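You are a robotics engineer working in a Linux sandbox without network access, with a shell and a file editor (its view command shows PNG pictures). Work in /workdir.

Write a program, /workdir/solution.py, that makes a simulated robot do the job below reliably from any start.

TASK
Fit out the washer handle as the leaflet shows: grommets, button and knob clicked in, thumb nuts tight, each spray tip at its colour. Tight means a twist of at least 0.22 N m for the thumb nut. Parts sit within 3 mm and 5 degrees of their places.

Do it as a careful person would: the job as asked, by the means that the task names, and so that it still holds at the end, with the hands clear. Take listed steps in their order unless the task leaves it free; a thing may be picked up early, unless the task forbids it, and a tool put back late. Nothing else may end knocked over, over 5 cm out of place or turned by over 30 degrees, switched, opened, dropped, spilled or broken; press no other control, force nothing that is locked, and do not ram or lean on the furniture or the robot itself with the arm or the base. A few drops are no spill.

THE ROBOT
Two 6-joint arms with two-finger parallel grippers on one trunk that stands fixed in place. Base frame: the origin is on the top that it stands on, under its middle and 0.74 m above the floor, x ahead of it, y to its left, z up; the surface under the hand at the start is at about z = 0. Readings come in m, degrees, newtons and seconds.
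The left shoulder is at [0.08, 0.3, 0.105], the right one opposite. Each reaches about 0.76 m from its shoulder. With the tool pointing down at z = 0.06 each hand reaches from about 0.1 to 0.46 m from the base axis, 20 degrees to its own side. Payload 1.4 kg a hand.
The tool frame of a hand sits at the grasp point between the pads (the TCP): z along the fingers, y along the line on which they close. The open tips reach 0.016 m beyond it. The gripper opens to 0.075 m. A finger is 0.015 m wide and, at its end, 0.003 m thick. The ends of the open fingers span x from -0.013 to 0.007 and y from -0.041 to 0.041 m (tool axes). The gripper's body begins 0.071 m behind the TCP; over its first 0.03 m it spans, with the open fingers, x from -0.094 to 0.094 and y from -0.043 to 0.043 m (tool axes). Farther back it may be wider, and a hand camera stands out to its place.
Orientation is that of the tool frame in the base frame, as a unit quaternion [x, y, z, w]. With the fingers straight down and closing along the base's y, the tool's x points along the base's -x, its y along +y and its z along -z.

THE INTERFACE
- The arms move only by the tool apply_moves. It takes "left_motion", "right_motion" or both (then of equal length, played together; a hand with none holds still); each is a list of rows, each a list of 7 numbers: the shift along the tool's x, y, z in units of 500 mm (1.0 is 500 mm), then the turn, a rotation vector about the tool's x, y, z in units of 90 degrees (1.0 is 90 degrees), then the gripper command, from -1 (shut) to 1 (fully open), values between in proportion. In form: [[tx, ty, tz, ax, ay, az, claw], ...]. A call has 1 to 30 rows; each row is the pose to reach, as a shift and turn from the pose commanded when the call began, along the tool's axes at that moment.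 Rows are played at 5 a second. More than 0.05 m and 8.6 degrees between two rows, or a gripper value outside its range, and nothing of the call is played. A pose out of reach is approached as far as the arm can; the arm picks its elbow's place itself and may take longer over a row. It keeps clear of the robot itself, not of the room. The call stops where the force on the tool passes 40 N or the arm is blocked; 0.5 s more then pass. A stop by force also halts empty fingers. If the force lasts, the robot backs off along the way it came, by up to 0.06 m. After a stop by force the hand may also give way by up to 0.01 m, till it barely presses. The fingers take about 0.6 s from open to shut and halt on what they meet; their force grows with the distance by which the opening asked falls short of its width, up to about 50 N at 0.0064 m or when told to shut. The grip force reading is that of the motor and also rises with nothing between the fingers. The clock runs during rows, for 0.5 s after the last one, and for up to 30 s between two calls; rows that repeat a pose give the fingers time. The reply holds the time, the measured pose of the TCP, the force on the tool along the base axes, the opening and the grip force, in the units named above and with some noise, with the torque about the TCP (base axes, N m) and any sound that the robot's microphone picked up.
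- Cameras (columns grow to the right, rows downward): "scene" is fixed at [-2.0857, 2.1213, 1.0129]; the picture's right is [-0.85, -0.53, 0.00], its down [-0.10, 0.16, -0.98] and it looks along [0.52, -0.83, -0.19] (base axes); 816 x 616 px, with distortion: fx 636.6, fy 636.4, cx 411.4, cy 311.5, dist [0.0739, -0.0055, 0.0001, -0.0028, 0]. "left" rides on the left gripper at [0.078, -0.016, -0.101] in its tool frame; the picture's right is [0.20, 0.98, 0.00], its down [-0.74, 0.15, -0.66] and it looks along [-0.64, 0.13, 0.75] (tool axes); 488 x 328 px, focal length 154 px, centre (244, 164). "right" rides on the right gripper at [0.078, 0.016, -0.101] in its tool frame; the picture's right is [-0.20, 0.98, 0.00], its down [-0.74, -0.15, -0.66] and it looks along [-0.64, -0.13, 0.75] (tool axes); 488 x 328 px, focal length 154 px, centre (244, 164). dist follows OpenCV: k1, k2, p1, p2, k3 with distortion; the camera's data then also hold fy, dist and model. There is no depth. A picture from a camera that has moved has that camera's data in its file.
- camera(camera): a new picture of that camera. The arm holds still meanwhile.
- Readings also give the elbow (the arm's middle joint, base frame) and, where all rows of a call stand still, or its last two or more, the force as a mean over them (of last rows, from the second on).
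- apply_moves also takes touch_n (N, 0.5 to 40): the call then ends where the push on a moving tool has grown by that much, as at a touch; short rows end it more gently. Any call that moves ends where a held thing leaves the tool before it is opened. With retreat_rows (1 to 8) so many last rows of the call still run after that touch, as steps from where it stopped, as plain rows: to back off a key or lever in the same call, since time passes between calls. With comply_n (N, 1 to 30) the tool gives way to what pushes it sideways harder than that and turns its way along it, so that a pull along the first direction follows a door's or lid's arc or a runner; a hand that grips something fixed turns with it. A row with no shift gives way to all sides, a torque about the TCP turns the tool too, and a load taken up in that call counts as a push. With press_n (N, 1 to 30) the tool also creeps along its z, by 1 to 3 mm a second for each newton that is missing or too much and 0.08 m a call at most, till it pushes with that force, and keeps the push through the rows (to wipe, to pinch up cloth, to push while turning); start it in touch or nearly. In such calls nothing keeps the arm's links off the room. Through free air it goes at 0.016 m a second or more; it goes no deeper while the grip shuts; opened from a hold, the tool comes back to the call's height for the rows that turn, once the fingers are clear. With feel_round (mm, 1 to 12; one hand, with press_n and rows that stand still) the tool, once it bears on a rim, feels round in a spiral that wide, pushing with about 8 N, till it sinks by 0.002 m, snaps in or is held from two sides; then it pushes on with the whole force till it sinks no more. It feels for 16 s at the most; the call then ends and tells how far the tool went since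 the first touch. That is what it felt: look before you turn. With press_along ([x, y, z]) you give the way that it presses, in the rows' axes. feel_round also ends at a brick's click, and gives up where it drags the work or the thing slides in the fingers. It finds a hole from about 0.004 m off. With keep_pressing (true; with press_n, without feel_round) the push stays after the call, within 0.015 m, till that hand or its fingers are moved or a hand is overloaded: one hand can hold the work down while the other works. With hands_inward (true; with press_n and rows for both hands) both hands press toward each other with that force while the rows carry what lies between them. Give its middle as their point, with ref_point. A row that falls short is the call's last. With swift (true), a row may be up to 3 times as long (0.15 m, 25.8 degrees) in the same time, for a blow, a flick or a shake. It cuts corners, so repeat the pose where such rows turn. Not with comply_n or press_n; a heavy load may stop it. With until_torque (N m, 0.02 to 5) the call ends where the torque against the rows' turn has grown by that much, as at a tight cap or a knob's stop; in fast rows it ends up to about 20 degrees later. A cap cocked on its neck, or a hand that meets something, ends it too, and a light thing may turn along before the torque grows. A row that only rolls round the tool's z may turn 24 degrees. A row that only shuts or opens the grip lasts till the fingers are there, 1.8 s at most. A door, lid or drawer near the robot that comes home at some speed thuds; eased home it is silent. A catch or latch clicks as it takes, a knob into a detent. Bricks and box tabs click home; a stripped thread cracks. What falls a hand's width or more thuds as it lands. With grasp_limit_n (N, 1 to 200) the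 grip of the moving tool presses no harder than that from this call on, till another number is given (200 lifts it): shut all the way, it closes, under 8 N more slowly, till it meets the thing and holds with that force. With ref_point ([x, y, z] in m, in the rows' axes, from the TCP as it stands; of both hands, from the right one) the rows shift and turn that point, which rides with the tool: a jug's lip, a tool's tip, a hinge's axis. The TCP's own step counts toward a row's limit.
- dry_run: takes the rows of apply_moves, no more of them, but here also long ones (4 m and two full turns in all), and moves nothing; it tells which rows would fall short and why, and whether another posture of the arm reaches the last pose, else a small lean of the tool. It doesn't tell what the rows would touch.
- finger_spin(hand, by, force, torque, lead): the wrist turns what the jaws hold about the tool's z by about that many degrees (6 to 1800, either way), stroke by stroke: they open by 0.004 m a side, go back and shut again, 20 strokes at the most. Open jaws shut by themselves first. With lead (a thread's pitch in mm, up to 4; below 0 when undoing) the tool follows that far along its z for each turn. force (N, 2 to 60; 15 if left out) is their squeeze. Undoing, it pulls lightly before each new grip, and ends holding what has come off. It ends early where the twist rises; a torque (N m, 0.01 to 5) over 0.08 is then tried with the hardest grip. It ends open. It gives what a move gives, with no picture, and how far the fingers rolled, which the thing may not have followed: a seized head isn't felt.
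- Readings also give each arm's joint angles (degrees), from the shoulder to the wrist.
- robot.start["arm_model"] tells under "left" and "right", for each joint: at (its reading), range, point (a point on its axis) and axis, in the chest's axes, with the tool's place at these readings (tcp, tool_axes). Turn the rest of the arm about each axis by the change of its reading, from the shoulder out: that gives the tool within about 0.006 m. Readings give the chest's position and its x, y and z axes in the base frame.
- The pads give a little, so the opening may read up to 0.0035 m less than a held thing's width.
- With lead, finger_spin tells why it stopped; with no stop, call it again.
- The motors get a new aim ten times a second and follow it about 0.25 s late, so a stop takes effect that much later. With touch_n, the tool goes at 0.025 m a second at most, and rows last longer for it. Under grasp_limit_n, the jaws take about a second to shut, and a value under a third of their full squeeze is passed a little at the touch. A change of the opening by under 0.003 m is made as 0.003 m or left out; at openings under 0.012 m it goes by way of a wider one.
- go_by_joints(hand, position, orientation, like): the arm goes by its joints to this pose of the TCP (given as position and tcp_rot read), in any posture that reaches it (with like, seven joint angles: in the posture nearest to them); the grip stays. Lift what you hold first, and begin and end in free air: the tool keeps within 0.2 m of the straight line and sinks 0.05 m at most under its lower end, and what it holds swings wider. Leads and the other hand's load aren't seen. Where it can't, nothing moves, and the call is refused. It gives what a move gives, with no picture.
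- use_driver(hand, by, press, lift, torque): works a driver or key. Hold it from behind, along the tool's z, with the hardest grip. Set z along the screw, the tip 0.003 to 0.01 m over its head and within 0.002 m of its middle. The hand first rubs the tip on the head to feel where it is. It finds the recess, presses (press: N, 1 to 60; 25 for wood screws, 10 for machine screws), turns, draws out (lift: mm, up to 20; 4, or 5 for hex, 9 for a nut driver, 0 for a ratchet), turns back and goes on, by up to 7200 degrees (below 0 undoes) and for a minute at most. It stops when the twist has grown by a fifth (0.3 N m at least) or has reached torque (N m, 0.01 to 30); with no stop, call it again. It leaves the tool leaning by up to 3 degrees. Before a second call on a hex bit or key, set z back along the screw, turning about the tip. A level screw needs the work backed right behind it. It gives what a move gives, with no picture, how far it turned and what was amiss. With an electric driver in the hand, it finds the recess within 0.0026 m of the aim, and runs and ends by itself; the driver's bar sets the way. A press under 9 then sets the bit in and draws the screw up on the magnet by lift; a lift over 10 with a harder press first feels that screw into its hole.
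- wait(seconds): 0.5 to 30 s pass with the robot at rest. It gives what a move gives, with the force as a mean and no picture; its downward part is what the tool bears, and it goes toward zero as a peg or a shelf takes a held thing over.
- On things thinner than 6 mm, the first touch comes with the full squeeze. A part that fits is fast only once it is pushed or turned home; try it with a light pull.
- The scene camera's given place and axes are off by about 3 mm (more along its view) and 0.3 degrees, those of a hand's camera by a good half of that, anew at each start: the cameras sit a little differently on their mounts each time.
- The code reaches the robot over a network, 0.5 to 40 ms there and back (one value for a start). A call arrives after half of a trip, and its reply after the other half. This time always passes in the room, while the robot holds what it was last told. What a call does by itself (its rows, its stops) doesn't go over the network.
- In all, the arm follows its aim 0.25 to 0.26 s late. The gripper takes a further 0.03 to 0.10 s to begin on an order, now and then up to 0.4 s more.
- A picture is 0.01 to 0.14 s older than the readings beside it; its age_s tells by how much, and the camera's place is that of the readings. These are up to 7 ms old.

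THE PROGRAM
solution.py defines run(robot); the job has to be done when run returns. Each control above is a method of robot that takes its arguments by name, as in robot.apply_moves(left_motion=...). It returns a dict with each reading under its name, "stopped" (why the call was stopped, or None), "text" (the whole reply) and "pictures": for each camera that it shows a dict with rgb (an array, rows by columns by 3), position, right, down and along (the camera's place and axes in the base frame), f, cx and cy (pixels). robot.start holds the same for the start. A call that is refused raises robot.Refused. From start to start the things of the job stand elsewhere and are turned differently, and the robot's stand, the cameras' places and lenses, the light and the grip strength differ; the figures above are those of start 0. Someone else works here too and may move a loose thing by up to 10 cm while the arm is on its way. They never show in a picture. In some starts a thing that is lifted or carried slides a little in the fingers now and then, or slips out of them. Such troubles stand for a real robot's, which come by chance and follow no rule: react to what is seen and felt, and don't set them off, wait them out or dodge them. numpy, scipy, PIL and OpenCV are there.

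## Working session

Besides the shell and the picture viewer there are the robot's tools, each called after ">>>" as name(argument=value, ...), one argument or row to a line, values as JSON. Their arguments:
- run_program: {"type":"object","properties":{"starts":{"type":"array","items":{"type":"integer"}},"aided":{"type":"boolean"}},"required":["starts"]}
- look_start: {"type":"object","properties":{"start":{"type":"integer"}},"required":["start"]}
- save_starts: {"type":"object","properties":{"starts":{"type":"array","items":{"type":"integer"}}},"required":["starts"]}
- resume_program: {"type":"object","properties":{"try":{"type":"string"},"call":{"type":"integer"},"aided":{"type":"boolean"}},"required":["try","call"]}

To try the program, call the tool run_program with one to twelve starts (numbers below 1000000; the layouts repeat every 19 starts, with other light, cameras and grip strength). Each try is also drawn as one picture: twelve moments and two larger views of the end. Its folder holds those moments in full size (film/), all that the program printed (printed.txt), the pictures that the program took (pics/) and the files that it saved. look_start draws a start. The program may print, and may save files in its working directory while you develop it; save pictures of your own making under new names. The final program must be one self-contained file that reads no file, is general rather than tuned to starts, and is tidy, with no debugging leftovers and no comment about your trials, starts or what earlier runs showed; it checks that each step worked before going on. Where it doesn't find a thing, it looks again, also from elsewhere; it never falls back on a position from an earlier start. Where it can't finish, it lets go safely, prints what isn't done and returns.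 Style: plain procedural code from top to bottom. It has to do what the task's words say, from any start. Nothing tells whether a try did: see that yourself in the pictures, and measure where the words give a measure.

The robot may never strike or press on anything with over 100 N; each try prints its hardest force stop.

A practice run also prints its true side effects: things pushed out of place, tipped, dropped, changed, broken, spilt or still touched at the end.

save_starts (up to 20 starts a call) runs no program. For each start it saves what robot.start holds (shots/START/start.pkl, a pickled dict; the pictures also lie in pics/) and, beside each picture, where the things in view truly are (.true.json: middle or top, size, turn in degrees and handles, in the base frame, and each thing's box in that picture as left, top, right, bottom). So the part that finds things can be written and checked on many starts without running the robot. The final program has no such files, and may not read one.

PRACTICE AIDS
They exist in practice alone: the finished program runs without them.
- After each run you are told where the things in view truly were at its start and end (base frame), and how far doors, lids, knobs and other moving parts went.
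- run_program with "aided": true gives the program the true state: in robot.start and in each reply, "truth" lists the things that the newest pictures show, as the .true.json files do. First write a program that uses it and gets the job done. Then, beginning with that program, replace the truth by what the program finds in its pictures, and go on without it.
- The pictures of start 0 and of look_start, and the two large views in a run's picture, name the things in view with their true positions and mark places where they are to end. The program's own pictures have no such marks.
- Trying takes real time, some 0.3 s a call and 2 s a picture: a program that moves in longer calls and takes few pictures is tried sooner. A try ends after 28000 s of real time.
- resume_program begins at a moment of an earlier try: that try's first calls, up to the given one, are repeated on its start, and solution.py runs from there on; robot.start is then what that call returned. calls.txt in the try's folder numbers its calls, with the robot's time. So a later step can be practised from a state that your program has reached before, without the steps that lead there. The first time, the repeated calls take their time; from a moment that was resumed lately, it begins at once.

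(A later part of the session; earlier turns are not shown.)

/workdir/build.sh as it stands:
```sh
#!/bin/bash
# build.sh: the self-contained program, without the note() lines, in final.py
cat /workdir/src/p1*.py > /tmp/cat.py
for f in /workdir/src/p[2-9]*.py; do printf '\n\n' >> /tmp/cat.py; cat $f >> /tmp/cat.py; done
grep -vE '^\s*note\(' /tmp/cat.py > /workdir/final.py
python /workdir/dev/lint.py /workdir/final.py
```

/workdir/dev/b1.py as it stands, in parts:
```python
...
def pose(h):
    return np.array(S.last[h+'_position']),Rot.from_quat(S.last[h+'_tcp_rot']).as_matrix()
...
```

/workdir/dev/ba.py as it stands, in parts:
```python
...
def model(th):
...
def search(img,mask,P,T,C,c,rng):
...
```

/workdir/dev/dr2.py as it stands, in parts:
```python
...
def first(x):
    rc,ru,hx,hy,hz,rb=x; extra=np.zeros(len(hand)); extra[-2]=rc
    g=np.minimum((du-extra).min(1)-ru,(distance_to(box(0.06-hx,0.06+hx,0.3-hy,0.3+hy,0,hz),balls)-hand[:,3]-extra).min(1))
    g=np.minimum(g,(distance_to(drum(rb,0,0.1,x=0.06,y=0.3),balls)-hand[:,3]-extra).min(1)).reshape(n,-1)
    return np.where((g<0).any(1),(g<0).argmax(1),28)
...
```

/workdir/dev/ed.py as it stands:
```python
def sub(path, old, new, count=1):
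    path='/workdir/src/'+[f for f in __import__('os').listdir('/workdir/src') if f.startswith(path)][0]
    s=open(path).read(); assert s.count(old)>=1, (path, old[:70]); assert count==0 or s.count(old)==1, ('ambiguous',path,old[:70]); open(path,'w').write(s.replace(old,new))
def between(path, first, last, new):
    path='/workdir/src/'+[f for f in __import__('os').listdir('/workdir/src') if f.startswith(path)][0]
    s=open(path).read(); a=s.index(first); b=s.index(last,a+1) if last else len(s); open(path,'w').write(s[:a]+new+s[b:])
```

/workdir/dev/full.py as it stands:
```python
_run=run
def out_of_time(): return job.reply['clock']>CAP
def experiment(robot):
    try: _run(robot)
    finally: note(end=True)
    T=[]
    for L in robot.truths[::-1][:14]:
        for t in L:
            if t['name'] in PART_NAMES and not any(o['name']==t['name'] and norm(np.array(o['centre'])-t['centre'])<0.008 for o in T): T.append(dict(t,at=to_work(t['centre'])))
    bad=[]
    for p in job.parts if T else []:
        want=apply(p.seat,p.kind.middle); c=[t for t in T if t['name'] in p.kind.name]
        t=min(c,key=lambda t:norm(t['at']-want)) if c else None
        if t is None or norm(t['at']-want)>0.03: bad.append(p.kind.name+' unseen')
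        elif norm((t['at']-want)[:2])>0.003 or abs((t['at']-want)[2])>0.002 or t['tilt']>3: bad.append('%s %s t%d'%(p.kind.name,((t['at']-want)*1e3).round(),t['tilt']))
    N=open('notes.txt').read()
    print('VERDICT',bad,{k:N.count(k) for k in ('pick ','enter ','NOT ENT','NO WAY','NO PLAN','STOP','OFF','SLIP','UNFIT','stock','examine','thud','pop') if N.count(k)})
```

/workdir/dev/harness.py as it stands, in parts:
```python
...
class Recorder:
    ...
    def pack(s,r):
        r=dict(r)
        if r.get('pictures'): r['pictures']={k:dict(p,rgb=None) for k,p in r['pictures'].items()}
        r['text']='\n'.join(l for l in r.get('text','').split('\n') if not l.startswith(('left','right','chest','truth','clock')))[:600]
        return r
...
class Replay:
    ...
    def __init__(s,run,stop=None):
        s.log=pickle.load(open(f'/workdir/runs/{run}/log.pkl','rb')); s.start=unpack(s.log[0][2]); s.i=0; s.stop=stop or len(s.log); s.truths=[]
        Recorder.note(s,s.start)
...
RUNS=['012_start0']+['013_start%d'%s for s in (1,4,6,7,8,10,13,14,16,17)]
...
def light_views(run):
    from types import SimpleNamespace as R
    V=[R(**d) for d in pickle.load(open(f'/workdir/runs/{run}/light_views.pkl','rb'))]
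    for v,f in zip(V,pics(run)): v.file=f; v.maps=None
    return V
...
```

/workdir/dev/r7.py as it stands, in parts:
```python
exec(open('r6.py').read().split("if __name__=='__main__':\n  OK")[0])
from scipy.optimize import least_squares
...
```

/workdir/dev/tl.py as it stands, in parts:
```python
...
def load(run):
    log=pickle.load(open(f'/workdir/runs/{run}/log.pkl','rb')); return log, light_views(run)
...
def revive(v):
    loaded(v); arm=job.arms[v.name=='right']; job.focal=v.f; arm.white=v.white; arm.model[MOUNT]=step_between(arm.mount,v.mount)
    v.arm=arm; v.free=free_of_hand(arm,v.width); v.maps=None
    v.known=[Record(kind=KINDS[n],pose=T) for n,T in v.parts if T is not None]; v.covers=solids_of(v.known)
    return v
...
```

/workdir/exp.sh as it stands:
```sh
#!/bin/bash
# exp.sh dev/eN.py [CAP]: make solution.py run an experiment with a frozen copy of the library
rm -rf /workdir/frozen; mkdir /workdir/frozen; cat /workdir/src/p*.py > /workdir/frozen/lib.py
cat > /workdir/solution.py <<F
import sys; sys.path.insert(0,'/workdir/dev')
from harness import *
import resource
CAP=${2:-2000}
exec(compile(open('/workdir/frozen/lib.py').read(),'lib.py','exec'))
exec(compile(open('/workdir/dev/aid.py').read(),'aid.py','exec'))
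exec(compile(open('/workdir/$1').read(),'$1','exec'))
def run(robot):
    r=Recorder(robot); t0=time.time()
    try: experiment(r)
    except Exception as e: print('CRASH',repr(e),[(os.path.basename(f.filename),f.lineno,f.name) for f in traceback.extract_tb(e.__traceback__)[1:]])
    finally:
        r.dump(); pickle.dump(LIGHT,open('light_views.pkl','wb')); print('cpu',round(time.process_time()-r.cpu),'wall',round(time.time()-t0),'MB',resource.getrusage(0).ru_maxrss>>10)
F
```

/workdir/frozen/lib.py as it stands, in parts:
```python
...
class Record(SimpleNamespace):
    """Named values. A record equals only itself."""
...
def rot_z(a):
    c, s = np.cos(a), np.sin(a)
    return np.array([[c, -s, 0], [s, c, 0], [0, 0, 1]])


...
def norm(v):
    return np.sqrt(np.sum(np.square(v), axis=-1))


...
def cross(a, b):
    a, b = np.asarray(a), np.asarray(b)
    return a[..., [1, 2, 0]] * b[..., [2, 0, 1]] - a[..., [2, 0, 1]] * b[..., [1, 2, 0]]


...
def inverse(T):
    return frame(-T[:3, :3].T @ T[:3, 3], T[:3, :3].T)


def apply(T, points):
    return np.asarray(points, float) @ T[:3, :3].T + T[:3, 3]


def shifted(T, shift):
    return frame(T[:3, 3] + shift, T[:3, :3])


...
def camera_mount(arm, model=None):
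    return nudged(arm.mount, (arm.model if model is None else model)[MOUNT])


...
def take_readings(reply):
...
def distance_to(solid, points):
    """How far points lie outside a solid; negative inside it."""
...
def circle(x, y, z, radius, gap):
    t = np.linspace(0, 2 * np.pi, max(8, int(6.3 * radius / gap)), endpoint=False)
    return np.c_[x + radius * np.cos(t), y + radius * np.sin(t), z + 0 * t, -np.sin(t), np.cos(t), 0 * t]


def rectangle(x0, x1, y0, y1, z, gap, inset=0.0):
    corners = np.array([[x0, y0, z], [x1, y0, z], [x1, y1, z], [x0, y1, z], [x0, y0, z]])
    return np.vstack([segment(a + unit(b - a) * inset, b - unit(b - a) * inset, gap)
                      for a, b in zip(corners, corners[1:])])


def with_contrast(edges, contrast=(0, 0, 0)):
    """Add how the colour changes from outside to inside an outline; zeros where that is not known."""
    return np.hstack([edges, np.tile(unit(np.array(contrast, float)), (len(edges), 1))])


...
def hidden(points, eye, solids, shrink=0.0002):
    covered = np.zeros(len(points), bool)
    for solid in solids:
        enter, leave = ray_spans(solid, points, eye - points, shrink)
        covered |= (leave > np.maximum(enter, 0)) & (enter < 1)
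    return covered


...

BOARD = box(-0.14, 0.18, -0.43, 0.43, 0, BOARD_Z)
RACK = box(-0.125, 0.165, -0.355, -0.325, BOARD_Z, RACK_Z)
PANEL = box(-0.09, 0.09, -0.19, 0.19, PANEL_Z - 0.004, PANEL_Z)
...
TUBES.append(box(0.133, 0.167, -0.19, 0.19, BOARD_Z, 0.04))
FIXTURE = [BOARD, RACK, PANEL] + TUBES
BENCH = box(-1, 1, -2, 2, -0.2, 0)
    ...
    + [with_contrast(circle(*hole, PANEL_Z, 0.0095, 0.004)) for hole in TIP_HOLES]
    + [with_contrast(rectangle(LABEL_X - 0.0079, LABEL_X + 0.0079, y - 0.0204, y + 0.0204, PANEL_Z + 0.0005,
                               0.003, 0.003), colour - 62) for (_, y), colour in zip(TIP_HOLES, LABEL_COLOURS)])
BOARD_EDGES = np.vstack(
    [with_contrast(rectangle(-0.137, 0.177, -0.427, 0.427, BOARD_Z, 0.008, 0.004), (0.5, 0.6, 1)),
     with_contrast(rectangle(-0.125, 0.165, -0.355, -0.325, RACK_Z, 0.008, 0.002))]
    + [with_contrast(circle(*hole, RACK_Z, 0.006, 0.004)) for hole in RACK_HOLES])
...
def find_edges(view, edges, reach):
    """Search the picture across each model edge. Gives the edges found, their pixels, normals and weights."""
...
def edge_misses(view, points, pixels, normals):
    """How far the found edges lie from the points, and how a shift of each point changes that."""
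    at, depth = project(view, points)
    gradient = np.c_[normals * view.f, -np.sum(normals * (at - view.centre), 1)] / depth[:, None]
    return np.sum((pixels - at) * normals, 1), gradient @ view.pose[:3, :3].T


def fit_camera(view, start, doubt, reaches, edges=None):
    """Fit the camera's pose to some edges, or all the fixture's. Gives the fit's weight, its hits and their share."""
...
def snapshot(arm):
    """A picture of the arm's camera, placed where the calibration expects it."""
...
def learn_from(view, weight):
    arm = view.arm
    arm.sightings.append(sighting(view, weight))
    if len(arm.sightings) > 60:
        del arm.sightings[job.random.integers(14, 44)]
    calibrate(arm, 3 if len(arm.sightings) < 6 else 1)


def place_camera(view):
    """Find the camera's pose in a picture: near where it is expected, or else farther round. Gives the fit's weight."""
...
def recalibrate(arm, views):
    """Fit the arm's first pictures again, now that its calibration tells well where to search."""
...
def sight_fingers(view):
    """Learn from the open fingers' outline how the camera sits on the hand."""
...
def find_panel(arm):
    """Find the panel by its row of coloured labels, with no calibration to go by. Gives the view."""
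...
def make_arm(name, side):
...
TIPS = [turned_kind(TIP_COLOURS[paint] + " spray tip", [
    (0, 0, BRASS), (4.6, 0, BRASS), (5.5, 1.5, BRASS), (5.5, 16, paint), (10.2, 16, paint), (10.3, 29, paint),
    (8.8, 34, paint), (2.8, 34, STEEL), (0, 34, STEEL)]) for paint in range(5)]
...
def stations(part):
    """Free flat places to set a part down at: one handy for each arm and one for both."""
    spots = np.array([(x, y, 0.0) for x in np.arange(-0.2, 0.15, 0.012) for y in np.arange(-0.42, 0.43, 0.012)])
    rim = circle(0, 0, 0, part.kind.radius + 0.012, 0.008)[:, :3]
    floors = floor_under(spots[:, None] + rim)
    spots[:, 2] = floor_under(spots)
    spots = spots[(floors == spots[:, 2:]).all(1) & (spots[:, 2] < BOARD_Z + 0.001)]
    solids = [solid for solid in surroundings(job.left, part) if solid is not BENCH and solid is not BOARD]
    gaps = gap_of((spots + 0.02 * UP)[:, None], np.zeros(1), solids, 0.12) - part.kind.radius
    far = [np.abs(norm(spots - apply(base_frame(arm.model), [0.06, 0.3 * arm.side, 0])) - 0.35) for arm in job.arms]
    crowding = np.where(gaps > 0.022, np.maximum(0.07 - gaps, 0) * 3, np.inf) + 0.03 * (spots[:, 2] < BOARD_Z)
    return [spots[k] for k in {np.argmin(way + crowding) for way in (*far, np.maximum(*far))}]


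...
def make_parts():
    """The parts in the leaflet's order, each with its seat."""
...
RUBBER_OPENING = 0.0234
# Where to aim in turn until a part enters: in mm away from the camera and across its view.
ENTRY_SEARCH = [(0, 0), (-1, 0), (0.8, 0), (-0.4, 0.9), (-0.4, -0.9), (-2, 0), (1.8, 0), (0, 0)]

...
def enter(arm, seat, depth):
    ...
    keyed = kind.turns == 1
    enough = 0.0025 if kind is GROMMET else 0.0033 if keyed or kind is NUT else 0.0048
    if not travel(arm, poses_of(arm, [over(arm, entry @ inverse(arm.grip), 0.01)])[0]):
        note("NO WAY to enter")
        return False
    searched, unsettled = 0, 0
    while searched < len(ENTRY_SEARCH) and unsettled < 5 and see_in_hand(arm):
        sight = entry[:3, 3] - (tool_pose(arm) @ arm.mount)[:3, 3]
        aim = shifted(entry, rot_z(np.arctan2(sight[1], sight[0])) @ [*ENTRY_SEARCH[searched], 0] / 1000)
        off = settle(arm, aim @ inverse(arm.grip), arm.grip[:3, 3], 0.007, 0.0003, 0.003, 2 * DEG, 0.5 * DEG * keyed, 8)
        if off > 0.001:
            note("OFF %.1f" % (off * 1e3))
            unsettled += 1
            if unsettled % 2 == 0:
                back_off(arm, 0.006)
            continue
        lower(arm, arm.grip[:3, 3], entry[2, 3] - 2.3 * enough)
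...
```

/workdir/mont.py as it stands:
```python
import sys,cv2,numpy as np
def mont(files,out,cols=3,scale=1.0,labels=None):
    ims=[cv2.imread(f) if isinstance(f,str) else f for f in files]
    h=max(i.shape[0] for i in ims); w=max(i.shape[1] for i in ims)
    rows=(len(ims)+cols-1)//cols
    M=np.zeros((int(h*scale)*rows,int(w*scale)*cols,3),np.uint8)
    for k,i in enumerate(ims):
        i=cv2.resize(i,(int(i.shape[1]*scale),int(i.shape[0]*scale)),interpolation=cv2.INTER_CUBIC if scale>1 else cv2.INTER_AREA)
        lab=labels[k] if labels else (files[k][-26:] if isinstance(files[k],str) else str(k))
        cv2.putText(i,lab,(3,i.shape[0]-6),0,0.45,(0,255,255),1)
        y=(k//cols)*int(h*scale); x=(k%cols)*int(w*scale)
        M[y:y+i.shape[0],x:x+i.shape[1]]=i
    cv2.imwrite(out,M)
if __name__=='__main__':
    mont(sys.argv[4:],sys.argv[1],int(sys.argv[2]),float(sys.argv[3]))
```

```bash
cd /workdir/dev; grep -n "BOARD\b\|BOARD_Z\|FIXTURE" ../src/p5_find.py; cp -r ../src /tmp/src_before9; cat > cm.py <<'E'
"""cm.py LIB RUN..: replay only the camera placing; innovations at the fingertips"""
from harness import *
import glob
for f in sorted(glob.glob(sys.argv[1]+'/p*.py')): exec(compile(open(f).read(),f,'exec'))
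NOTES=[]
def note(*a,**k): NOTES.extend(a)
KINDS={k.name:k for k in TIPS+[CLEANER,GROMMET,NUT,BUTTON,KNOB,HOOK,HOLDER]}
np.set_printoptions(precision=1,floatmode='fixed')
def replay(run,most=170,verbose=False):
    log=pickle.load(open(f'/workdir/runs/{run}/log.pkl','rb')); V=light_views(run); out=[]
    job.random,job.focal,job.picture_size,job.parts=np.random.default_rng(0),V[0].f,(328,488),make_parts()
    job.unexplored,job.board=[],np.eye(4); job.left,job.right=job.arms=make_arm('left',1),make_arm('right',-1); take_readings(log[0][2])
    k=0; first={'left':[],'right':[]}
    for i,(n,kw,r) in enumerate(log[1:],1):
        if 'refused' in r: continue
        if n!='camera': take_readings(r); continue
        L=V[k]; k+=1; arm=job.arms[L.name=='right']
        job.robot=Record(camera=lambda camera:dict(pictures={camera:dict(r['pictures'][camera],rgb=cv2.imread(L.file)[...,::-1].copy())}))
        if not hasattr(L,'pose'):
            if arm.sightings: break
            if arm is job.right: arm.mean[:5]=arm.model[:5]=job.left.model[:5]
            v=find_panel(arm); first[arm.name]+=[v] if v else []; continue
        for p,(name,T) in zip(job.parts,L.parts): p.pose=T
        tags=[f[0] for f in getattr(L,'fits',[])]
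        contact='grip' in tags or 'hand' in tags and norm(L.tool[2,3]-0.05)<0.02
        NOTES.clear(); v=snapshot(arm); e=v.pose; w=place_camera(v)
        if v.fitted and not contact: learn_from(v,w)
        if arm.width>0.07 and len(arm.finger_sightings)<8: sight_fingers(v)
        if len(first[arm.name])<5:
            first[arm.name].append(v)
            if len(first[arm.name])==5: recalibrate(arm,first[arm.name])
            continue
        tip=apply(inverse(camera_mount(arm)),[0,0,0.012]); d=(apply(v.pose,tip)-apply(e,tip))*1e3
        if not contact: out.append((L.k,v.fitted,'wide' in NOTES,*d,*apply(e,tip)*1e3))
        if verbose and not contact and (norm(d)>verbose or not v.fitted): print('  ',L.k,L.name[0],tags,NOTES,d,apply(e,tip)*1e3)
        if k>most: break
    return np.array(out,float)
if __name__=='__main__':
  for run in sys.argv[2:]:
    o=replay(run,verbose=float(os.environ.get('V',0))); d=norm(o[:,3:6]); away=(np.abs(o[:,7])>200)|(o[:,6]<-130)
    print(run,'n',len(o),'unfit',int((1-o[:,1]).sum()),'wide',int(o[:,2].sum()),'innov panel',np.percentile(d[~away],[50,90,100]),'away',np.percentile(d[away],[50,90,100]),flush=True)
E
cat > _e.py <<'E'
from ed import *
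sub('p2','''BOARD = box(-0.14, 0.18, -0.43, 0.43, 0, BOARD_Z)
''','''BOARD = box(-0.1366, 0.1766, -0.4266, 0.4266, 0, BOARD_Z)
BOARD_RIM = box(-0.14, 0.18, -0.43, 0.43, 0, 0.01)
''')
sub('p2','FIXTURE = [BOARD, RACK, PANEL]','FIXTURE = [BOARD, BOARD_RIM, RACK, PANEL]')
sub('p2','''    [with_contrast(rectangle(-0.137, 0.177, -0.427, 0.427, BOARD_Z, 0.008, 0.004), (0.5, 0.6, 1)),
''','''    [with_contrast(rectangle(-0.1366, 0.1766, -0.4266, 0.4266, BOARD_Z, 0.01, 0.004), (-0.5, 0.25, 1)),
     with_contrast(rectangle(-0.14, 0.18, -0.43, 0.43, 0.01, 0.01, 0.004), (1, 0.3, -0.5)),
''')
sub('p6','if solid is not BENCH and solid is not BOARD]','if solid not in (BENCH, BOARD, BOARD_RIM)]')
E
python _e.py
R="026_start15 026_start34 026_start53 025_start39 025_start41 025_start43 025_start47 025_start49 025_start50 025_start54 025_start55 025_start56"
python cm.py /tmp/src_before9 $R > /tmp/a.txt & python cm.py ../src $R > /tmp/b.txt; wait; paste -d'\n' /tmp/a.txt /tmp/b.txt
```

```text
8:MAT_SPOTS = np.array([(x, y, BOARD_Z) for x in np.arange(-0.13, 0.17, 0.02) for y in np.arange(-0.42, 0.42, 0.02)
22:            seen = in_sight(view, pixels, depth) & ~hidden(MAT_SPOTS, view.pose[:3, 3], FIXTURE)
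97:def fit_part(views, kind, pose, spread, covers=FIXTURE, reaches=(0.004, 0.0025, 0.0015, 0.001)):
193:        seen = (in_sight(view, pixels, depth) & ~hidden(points, view.pose[:3, 3], FIXTURE)).mean()
255:        seen = seen[~hidden(spots[seen], eye, FIXTURE + known, -0.001)]
260:                behind = eye + (spots[seen] - eye) * ((eye[2] - BOARD_Z) / (eye[2] - spots[seen, 2]))[:, None]
261:                on_mat = distance_to(BOARD, behind) < 0.004
307:                fit = identify(views, list({kind.name: kind for kind in kinds}.values()), place, 0.009, FIXTURE + covers)
026_start15 n 37 unfit 0 wide 9 innov panel [1.1 1.3 1.4] away [1.4 3.5 6.1]
026_start15 n 37 unfit 0 wide 3 innov panel [1.2 1.5 1.6] away [0.8 1.7 2.0]
026_start34 n 32 unfit 2 wide 14 innov panel [1.4 2.0 2.1] away [1.9 4.6 5.8]
026_start34 n 32 unfit 1 wide 3 innov panel [0.7 1.3 1.9] away [0.6 2.0 2.3]
026_start53 n 27 unfit 1 wide 5 innov panel [1.1 1.7 1.9] away [1.3 4.8 5.2]
026_start53 n 27 unfit 1 wide 0 innov panel [0.7 1.4 1.8] away [0.9 1.4 1.7]
025_start39 n 20 unfit 0 wide 4 innov panel [1.1 1.8 2.0] away [1.9 5.2 7.2]
025_start39 n 20 unfit 0 wide 1 innov panel [0.8 1.6 1.8] away [1.0 1.8 4.8]
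025_start41 n 97 unfit 0 wide 9 innov panel [0.9 2.0 4.5] away [0.9 2.0 3.4]
025_start41 n 97 unfit 0 wide 2 innov panel [0.7 1.1 3.4] away [0.8 1.6 3.2]
025_start43 n 69 unfit 1 wide 9 innov panel [0.9 2.5 3.6] away [1.1 2.6 6.6]
025_start43 n 69 unfit 1 wide 0 innov panel [0.5 1.3 2.2] away [0.8 1.5 1.9]
025_start47 n 56 unfit 1 wide 7 innov panel [1.0 1.4 5.0] away [1.7 5.0 5.6]
025_start47 n 56 unfit 1 wide 2 innov panel [1.0 1.3 2.3] away [1.1 1.9 3.0]
025_start49 n 83 unfit 2 wide 4 innov panel [0.9 1.6 3.9] away [1.1 1.8 2.5]
025_start49 n 83 unfit 1 wide 0 innov panel [0.7 1.4 1.7] away [0.9 1.5 1.7]
025_start50 n 40 unfit 0 wide 4 innov panel [1.0 1.2 1.9] away [1.6 3.8 6.1]
025_start50 n 40 unfit 0 wide 0 innov panel [1.2 1.3 1.5] away [0.9 1.6 2.3]
025_start54 n 71 unfit 1 wide 8 innov panel [1.0 3.4 4.2] away [1.2 2.1 5.0]
025_start54 n 71 unfit 0 wide 2 innov panel [0.7 1.4 2.5] away [0.8 1.7 2.0]
025_start55 n 72 unfit 1 wide 5 innov panel [1.0 1.6 3.6] away [1.1 2.4 3.7]
025_start55 n 72 unfit 0 wide 4 innov panel [0.8 1.5 2.2] away [0.7 1.4 2.9]
025_start56 n 99 unfit 1 wide 7 innov panel [0.6 0.9 1.1] away [0.9 1.8 7.7]
025_start56 n 99 unfit 2 wide 4 innov panel [0.5 0.8 1.0] away [0.8 1.5 4.0]
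```

```bash
cd /workdir/dev; sed -n 240,314p ../src/p5_find.py; V=2.5 python cm.py ../src 025_start39 025_start41 025_start47 025_start55 025_start56 026_start34 026_start53 025_start49
```

```text
    return ramp(np.sqrt(np.maximum(second * weight - first ** 2, 0)) / (weight + 0.15), 0.02, 0.08)


def darkness(view):
    """Where a picture is darker than round about, as black parts are on the dark panel."""
    light = view.image.mean(2).astype(np.uint8)
    return ramp(cv2.GaussianBlur(light, (0, 0), 1.5) / (cv2.medianBlur(light, 61) + np.float32(1)), 0.92, 0.72)


def places_of(paint, views, spots, known):
    """Where the pictures agree that something of a paint lies, likeliest first."""
    votes, weights = np.zeros(len(spots)), np.full(len(spots), 0.25)
    for view in views:
        eye, (pixels, depth) = view.pose[:3, 3], project(view, spots)
        seen = np.flatnonzero(in_sight(view, pixels, depth) & (norm(spots - eye) < 0.45))
        seen = seen[~hidden(spots[seen], eye, FIXTURE + known, -0.001)]
        if len(seen):
            like = cv2.GaussianBlur(np.split(paint_maps(view), len(PAINTS))[paint], (0, 0), 2.0)
            like = sample(like, pixels[seen][:, None])[:, 0] / 255
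            if paint in (WHITE, GREY):
                behind = eye + (spots[seen] - eye) * ((eye[2] - BOARD_Z) / (eye[2] - spots[seen, 2]))[:, None]
                on_mat = distance_to(BOARD, behind) < 0.004
                like = np.where(on_mat, sample(oddness(view), pixels[seen][:, None])[:, 0], like)
            if paint == BLACK:
                behind = eye + (spots[seen] - eye) * ((eye[2] - PANEL_Z) / (eye[2] - spots[seen, 2]))[:, None]
                like *= np.where(distance_to(PANEL, behind) < 0.002, sample(darkness(view), pixels[seen][:, None])[:, 0], 1)
            weight = np.minimum(0.2 / norm(spots[seen] - eye), 1.5) ** 2
            votes[seen] += weight * like
            weights[seen] += weight
    votes, places = votes / weights, []
    while votes.max() > 0.3 and len(places) < 24:
        near = norm(spots[:, :2] - spots[votes.argmax(), :2]) < 0.014
        places.append(np.average(spots[near], 0, votes[near] ** 4))
        votes[norm(spots[:, :2] - places[-1][:2]) < 0.02] = 0
    return places


def solids_of(parts):
    return [solid for part in parts for solid in placed(part.kind.solids, part.pose)]


def others_of(part):
    return solids_of([other for other in job.parts if other.pose is not None and other is not part])


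def overlaps(fit, others):
    return gap_of(apply(fit.pose, fit.kind.centre)[None], np.zeros(1), solids_of(others)) < 0.003 or any(
        norm(middle_of(fit) - middle_of(other)) < 0.012 for other in others)


def find_parts(views, regions):
    """Search pictures for the missing parts within some regions."""
    spots = np.array([(x, y, z) for region in regions for x in np.arange(*region[:2], 0.006)
                      for y in np.arange(*region[2:], 0.006) for z in (0.009, 0.024)])
    spots[:, 2] += floor_under(spots)
    spots = spots[gap_of(spots[:, None], np.zeros(1), BACKDROP) > 0]
    wanted = [part for part in job.parts if part is not job.left.held and part is not job.right.held]
    for paint in (LIME, RED, BLUE, YELLOW, GREEN, ORANGE, BLACK, GREY, WHITE):
        kinds = [part.kind for part in wanted if part.pose is None
                 and (part.kind.paint == paint or part.kind is BUTTON and paint == RED)]
        known = [part for part in job.parts if part.pose is not None]
        covers, fits = solids_of(known), []
        for place in places_of(paint, views, spots, covers) if kinds else []:
            sure = [fit for fit in fits if fit.share > 0.66]
            if len(sure) >= len(kinds):
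                break
            if gap_of(place[None], np.zeros(1), solids_of(sure)) > 0.01:
                fit = identify(views, list({kind.name: kind for kind in kinds}.values()), place, 0.009, FIXTURE + covers)
                fits += [fit] if fit and fit.share > 0.4 and not overlaps(fit, known + sure) else []
        for fit in sorted(fits, key=lambda fit: -fit.rank):
            part = next((part for part in wanted if part.kind is fit.kind and part.pose is None), None)
            if part and not overlaps(fit, known):
                part.pose, part.last = fit.pose, None
                part.sure = fit.share > 0.62 and tilt_of(fit.pose) < 3 * DEG and fit.kind is not KNOB
                known.append(part)
   27 l ['hand'] ['wide'] [ 2.3 -1.8  3.8] [  21.8 -260.3   60.1]
025_start39 n 20 unfit 0 wide 1 innov panel [0.8 1.6 1.8] away [1.0 1.8 4.8]
   17 r [] [] [ 2.0 -2.4 -0.7] [ -48.9 -345.5  111.5]
   133 l [] ['wide'] [-1.1 -2.8 -1.5] [-59.7 143.7  67.8]
025_start41 n 97 unfit 0 wide 2 innov panel [0.7 1.1 3.4] away [0.8 1.6 3.2]
   10 l [] [] [ 2.9 -0.2 -0.6] [-82.8 304.1 108.0]
   17 l [] ['UNFIT 70 0.41'] [0.0 0.0 0.0] [-184.9  346.5  132.1]
025_start47 n 56 unfit 1 wide 2 innov panel [1.0 1.3 2.3] away [1.1 1.9 3.0]
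   15 l [] ['wide'] [ 0.3 -1.1  2.7] [-224.6  351.8  128.2]
025_start55 n 72 unfit 0 wide 4 innov panel [0.8 1.5 2.2] away [0.7 1.4 2.9]
   78 l ['exam'] ['wide'] [-3.5  0.0  1.9] [125.4 305.0  57.8]
   97 l [] ['UNFIT 9 0.00'] [0.0 0.0 0.0] [172.6 480.7  54.3]
   98 l ['exam'] ['UNFIT 23 0.00'] [0.0 0.0 0.0] [274.7 393.3  59.9]
025_start56 n 99 unfit 2 wide 4 innov panel [0.5 0.8 1.0] away [0.8 1.5 4.0]
   16 l [] ['UNFIT 0 0.00'] [0.0 0.0 0.0] [-104.7  501.7  140.5]
026_start34 n 32 unfit 1 wide 3 innov panel [0.7 1.3 1.9] away [0.6 2.0 2.3]
   15 l [] ['UNFIT 44 0.24'] [0.0 0.0 0.0] [-210.9  464.3  138.0]
026_start53 n 27 unfit 1 wide 0 innov panel [0.7 1.4 1.8] away [0.9 1.4 1.7]
   17 l [] ['UNFIT 0 0.00'] [0.0 0.0 0.0] [-106.4  510.8  123.5]
025_start49 n 83 unfit 1 wide 0 innov panel [0.7 1.4 1.7] away [0.9 1.5 1.7]
```

```bash
cd /workdir/dev; python - <<'E'
from ed import *
sub('p5','on_mat = distance_to(BOARD, behind) < 0.004','on_mat = distance_to(BOARD, behind) < 0.007')
E
cat > pf3.py <<'E'
exec(open('tl.py').read())
np.set_printoptions(precision=2,floatmode='fixed')
lines={}
def add(n,E):
    for side,m in dict(right=E[:,3]>.5,far=E[:,4]>.5,left=E[:,3]<-.5,near=E[:,4]<-.5).items(): lines[n+' '+side]=E[m]
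add('panel',with_contrast(rectangle(-0.09,0.09,-0.19,0.19,PANEL_Z,0.004,0.004),(-1,-1,-1)))
add('label',PANEL_EDGES[np.abs(PANEL_EDGES[:,2]-PANEL_Z-0.0005)<1e-4])
add('mat',BOARD_EDGES[np.abs(BOARD_EDGES[:,2]-BOARD_Z)<1e-4]); add('rim',BOARD_EDGES[np.abs(BOARD_EDGES[:,2]-0.01)<1e-4])
H=np.vstack([with_contrast(circle(*hole, PANEL_Z, 0.0095, 0.002)) for hole in TIP_HOLES]); lines['hole far']=H[H[:,4]>0.8]; lines['hole near']=H[H[:,4]<-0.8]
R={k:[] for k in lines}
for run in sys.argv[1:]:
    log,V=load(run)
    for v in V[:140]:
        if not hasattr(v,'pose'):
            if v.k>12: break
            continue
        if not v.fitted or norm(v.pose[:2,3])>0.36: continue
        revive(v); v.covers=v.covers+FIXTURE
        H,hits,share=fit_camera(v,v.pose,np.diag(np.r_[[0.002]*3,[0.5*DEG]*3]**2),(4,3,2,1.5))
        if hits>130 and share>0.7:
            for k,E in lines.items():
                E=E[(norm(E[:,:3]-v.pose[:3,3])<0.3)&~hidden(E[:,:3],v.pose[:3,3],v.covers)]
                if len(E)<6: continue
                keep,pix,nor,w=find_edges(v,E,2.5)
                if (w>0).sum()<6: continue
                miss,g=edge_misses(v,E[keep,:3],pix,nor); inward=cross(UP,E[keep,3:6]); d=miss/np.sum(g*inward,1); rel=v.pose[:3,3]-E[keep,:3]
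                R[k].append((np.median(d[w>0])*1e3,np.median((miss*np.sign(np.sum(g*inward,1)))[w>0]),np.median(np.sum(rel*inward,1)/rel[:,2])))
        del v.image
for k,x in R.items():
    if len(x)>10:
        x=np.array(x); out=[]
        for a,b in zip([-3,-1.2,-.6,-.2,.2,.6,1.2],[-1.2,-.6,-.2,.2,.6,1.2,4]):
            m=(x[:,2]>=a)&(x[:,2]<b)
            if m.sum()>2: out.append('s%.1f n%d %.2fmm %.2fpx'%(x[m,2].mean(),m.sum(),np.median(x[m,0]),np.median(x[m,1])))
        print(k,' | '.join(out))
E
time python pf3.py 025_start39 025_start41 025_start43 025_start47 025_start49 025_start50 025_start54 025_start55 025_start56 025_start53
```

```text
panel right s-0.8 n18 -2.57mm -2.17px | s-0.3 n17 -1.23mm -1.03px | s0.1 n29 -0.02mm -0.01px | s0.4 n46 0.01mm 0.01px | s0.8 n37 0.01mm 0.02px | s2.0 n39 0.10mm 0.04px
panel far s0.0 n11 -1.99mm -1.53px | s0.4 n36 0.03mm 0.02px | s1.0 n203 0.06mm 0.04px | s1.5 n215 -2.58mm -1.42px
panel left s-0.8 n5 -1.84mm -1.12px | s-0.4 n16 -0.03mm -0.03px | s-0.1 n11 0.01mm 0.00px | s0.4 n60 -0.00mm -0.00px | s0.8 n88 0.01mm 0.02px | s2.3 n103 0.20mm 0.06px
panel near s-0.3 n41 -0.21mm -0.23px | s-0.1 n95 -0.09mm -0.13px | s0.5 n54 -0.01mm -0.02px | s0.7 n55 -0.02mm -0.03px
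label right s-1.7 n20 0.11mm 0.07px | s-0.9 n135 0.21mm 0.13px | s-0.4 n74 0.43mm 0.37px | s0.0 n34 0.27mm 0.22px | s0.4 n40 0.41mm 0.31px | s0.9 n93 0.21mm 0.14px | s1.6 n22 0.20mm 0.11px
label far s-0.3 n9 0.05mm 0.04px | s0.1 n28 0.05mm 0.04px | s0.5 n137 -0.04mm -0.04px | s0.9 n235 0.01mm 0.01px | s1.5 n56 -0.00mm -0.00px
label left s-1.6 n8 0.45mm 0.14px | s-0.8 n81 0.25mm 0.18px | s-0.4 n50 0.25mm 0.20px | s-0.0 n48 0.28mm 0.23px | s0.4 n51 0.51mm 0.54px | s0.9 n118 0.33mm 0.21px | s1.4 n64 0.11mm 0.04px
label near s-1.4 n34 0.07mm 0.03px | s-0.8 n202 0.03mm 0.03px | s-0.4 n183 -0.00mm -0.00px | s-0.0 n40 0.06mm 0.05px | s0.4 n8 0.08mm 0.05px
mat right s0.5 n7 0.32mm 0.17px | s0.9 n21 0.18mm 0.09px | s1.6 n35 -0.09mm -0.04px
mat far s0.1 n4 0.61mm 0.58px | s0.4 n6 0.50mm 0.58px | s1.0 n8 -0.22mm -0.15px | s1.5 n36 -0.17mm -0.07px
mat near s-0.9 n3 0.83mm 0.54px | s-0.4 n12 0.12mm 0.11px | s0.1 n92 0.57mm 0.65px | s0.4 n41 0.60mm 0.61px | s0.8 n43 -0.15mm -0.08px
rim right s0.5 n6 0.18mm 0.10px | s0.9 n21 0.02mm 0.03px | s1.5 n28 0.02mm 0.01px
rim far s0.1 n4 -0.05mm -0.04px | s0.4 n9 -0.02mm -0.02px | s1.0 n8 0.12mm 0.08px | s1.5 n34 0.07mm 0.02px
rim left s0.8 n8 0.04mm 0.04px
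rim near s-0.9 n4 -0.77mm -0.48px | s-0.4 n11 -0.91mm -1.15px | s0.1 n87 -0.04mm -0.05px | s0.4 n46 0.01mm 0.01px | s0.8 n44 0.04mm 0.03px
hole far s0.0 n17 0.20mm 0.20px | s0.4 n22 -0.03mm -0.02px | s0.9 n183 0.02mm 0.02px | s1.5 n38 0.14mm 0.08px
hole near s-1.5 n28 -0.02mm -0.01px | s-0.8 n197 0.03mm 0.04px | s-0.5 n57 0.13mm 0.12px | s-0.1 n21 0.07mm 0.08px | s0.2 n6 0.44mm 0.34px
real	0m34.285s
user	0m33.197s
sys	0m0.188s
```

```bash
cd /workdir/dev; python - <<'E'
from ed import *
sub('p2','rectangle(-0.1366, 0.1766, -0.4266, 0.4266, BOARD_Z, 0.01, 0.004)','rectangle(-0.1363, 0.1766, -0.4265, 0.4265, BOARD_Z, 0.01, 0.004)')
sub('p2','y - 0.0204, y + 0.0204','y - 0.0201, y + 0.0201')
E
cat > es.py <<'E'
import re,glob,sys,numpy as np
np.set_printoptions(precision=1,floatmode='fixed',suppress=True)
from collections import defaultdict
S=defaultdict(list)
for f in sorted(sum([glob.glob(f'/workdir/runs/{r}*/notes.txt') for r in sys.argv[1:]],[])):
    for l in open(f):
        m=re.search(r'pick (.*?) (left|right)',l); E=re.findall(r'enter \[(.*?)\]',l)
        if m and E:
            k=m[1].split()[-1]+(' rack' if 'down rack' in l else ''); S[k].append((len(E),'NOT ENT' in l,*map(float,E[-1].split()),m[2]=='left'))
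for k,x in S.items():
    x=np.array(x,float); ok=x[:,1]==0
    print(k,len(x),'tries',np.bincount(x[:,0].astype(int))[1:],'failed',int((~ok).sum()),*[f'{n} mean {x[ok&(x[:,5]==s),2:5].mean(0)} sd {x[ok&(x[:,5]==s),2:4].std(0)}' for s,n in ((1,'L'),(0,'R')) if (ok&(x[:,5]==s)).any()])
E
python es.py 025 026; grep -h "NO WAY\|NOT ENT\|STOP" ../runs/025_start{47,49,50,55,39,41,43,54,56}/notes.txt | cut -c1-900
```

```text
grommet 53 tries [37  7  4  0  0  2  2  1] failed 1 L mean [-0.2 -0.1 -4.7] sd [0.7 0.4] R mean [-0.1 -0.3 -4.5] sd [0.7 0.6]
button 10 tries [10] failed 0 L mean [-0.7  0.2 -8.6] sd [0.5 0.3]
knob 10 tries [9 1] failed 0 L mean [-0.2  0.3 -9.0] sd [0.6 0.5]
hook 10 tries [9 1] failed 0 L mean [-0.9 -0.1 -8.0] sd [0.5 0.5]
holder 10 tries [9 1] failed 0 L mean [-0.0  0.4 -7.2] sd [0.7 0.7]
nut 20 tries [17  3] failed 0 L mean [ 0.0 -0.0 -5.8] sd [1.1 0.4]
tip 50 tries [33 13  0  0  0  4] failed 0 L mean [ -0.7   0.4 -10.0] sd [0.8 0.6] R mean [-0.5 -0.5 -7.8] sd [1.0 0.7]
tip rack 1 tries [0 0 0 0 0 1] failed 0 R mean [-0.4  5.2 -5.6] sd [0.0 0.0]
cleaner 10 tries [9 0 1] failed 0 L mean [ -1.6   0.1 -11.6] sd [0.0 0.0] R mean [-0.4 -0.2 -9.5] sd [0.5 0.5]
#345 v80 pick grommet right 1.8 lean16 0.90 [-0.5 0.3 -0.1] e [-0.3 0.7 0.8] w23.3 grip 0.46 [2.8 0.2 0.3] hand 0.70 [0.2 0.2 2.7] 0 SLIP hand 0.69 hand 0.71 enter [1.3 -1.6 1.9] t0.5 hand 0.66 OFF 2.2 hand 0.72 hand 0.67 enter [-0.3 -0.9 2.1] t1.1 hand 0.69 hand 0.59 enter [0.4 0.6 2.4] t1.2 hand 0.63 hand 0.59 enter [-0.9 0.5 2.1] t1.4 hand 0.57 hand 0.56 enter [0.1 -1.0 2.2] t0.8 hand 0.61 hand 0.52 enter [-1.7 -1.7 1.3] t1.0 hand 0.59 hand 0.57 enter [1.7 1.8 1.9] t1.6 hand 0.44 hand 0.57 enter [0.1 0.1 2.0] t1.1 NOT ENTERED 2.0 down 1 0.0 [-176.8 -85.4 1.9] t12 0.3 wide hand 0.58 [0.1 0.3 0.7] 0
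#348 v81 pick hose hook left 2.6 lean0 0.91 [-0.3 0.9 0.0] e [-0.7 0.3 1.2] w29.1 grip 0.94 [0.3 0.5 0.1] STOP stopped in row 12 (left hand): the held thing left the tool; the commanded pose is now the measured one NO WAY to enter NOT ENTERED 1.0
#242 v62 pick grommet right 2.2 lean0 0.68 [0.6 0.6 -0.1] e [0.4 1.1 0.8] w23.7 grip 0.67 [-0.3 -1.1 -0.1] hand 0.62 hand 0.27 GONE NOT ENTERED 1.5
#428 v111 pick gun holder left 1.6 lean16 0.87 [-0.4 -2.2 0.1] e [1.1 0.1 -0.7] w42.9 grip 0.88 [0.1 0.5 0.0] STOP stopped in row 9 (left hand): the held thing left the tool; the commanded pose is now the measured one NO WAY to enter NOT ENTERED 1.1
#804 v147 wide pick green spray tip right 3.9 lean24 0.79 [2.2 0.7 -0.0] STOP right hand out of reach, approached as far as the arm can: row 5 (row 5: the arm would meet the robot's body; short by 0.005 m and 0.0 degrees) e [1.1 -1.3 5.9]
#109 v32 seen1 0.73 [0.1 0.0 2.7] t1 push 5:4.7 11:-0.6 snap0 STOP stopped in row 2 (left hand): the force on the tool passed its limit at 40 N (the readings are from after the stop); the commanded pose is now the mea
#234 v54 pick grommet right 3.0 lean24 0.90 [0.9 0.5 -0.1] e [0.9 -3.1 -1.8] w23.5 grip 0.76 [2.1 -0.8 0.2] hand 0.73 wide hand 0.73 OFF 7.1 wide hand 0.65 OFF 6.7 hand 0.69 [0.2 0.1 0.7] 0 OFF 6.6 hand 0.68 OFF 7.4 hand 0.69 [0.2 0.1 0.7] 0 OFF 6.5 NOT ENTERED 3.5 down 1 0.0 [-176.8 -133.4 1.9] t12 0.4 hand 0.68 [0.5 -0.0 0.7] 1
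```

```bash
cd /workdir/dev; python - <<'E'
from ed import *
sub('p7','ENTRY_SEARCH = [(0, 0), (-1, 0), (0.8, 0), (-0.4, 0.9), (-0.4, -0.9), (-2, 0), (1.8, 0), (0, 0)]','ENTRY_SEARCH = np.array([(-0.3, 0), (-1.3, 0), (0.7, 0), (-0.4, 0.9), (-0.4, -0.9), (-2.2, 0), (1.6, 0), (0, 0)]) / 1000')
sub('p7','aim = shifted(entry, rot_z(np.arctan2(sight[1], sight[0])) @ [*ENTRY_SEARCH[searched], 0] / 1000)','away, across = ENTRY_SEARCH[searched] - [0.0004 * (kind in TIPS), 0]\n        aim = shifted(entry, rot_z(np.arctan2(sight[1], sight[0])) @ [away, across, 0])')
sub('p7','until a part enters: in mm away','until a part enters: away')
E
cd ..; ./build.sh; cd dev; python tp.py 1 8 | cut -c1-400; cd ..; ./exp.sh dev/full.py 2600
```

```text
unused globals []
attributes never read set()
2419 lines; longer than 130: []
013_start1 [-0.32 -0.09] 10 9 s ['ERR soap knob e[ 91. 401.  21.] tilt 0/0', 'hose  t16 l 2.8', 'red s t0 r 5.5']
013_start8 [-0.31 -0.1 ] 19 18 s ['gromm t59 r 5.6', 'red s t0 r 6.3']
```

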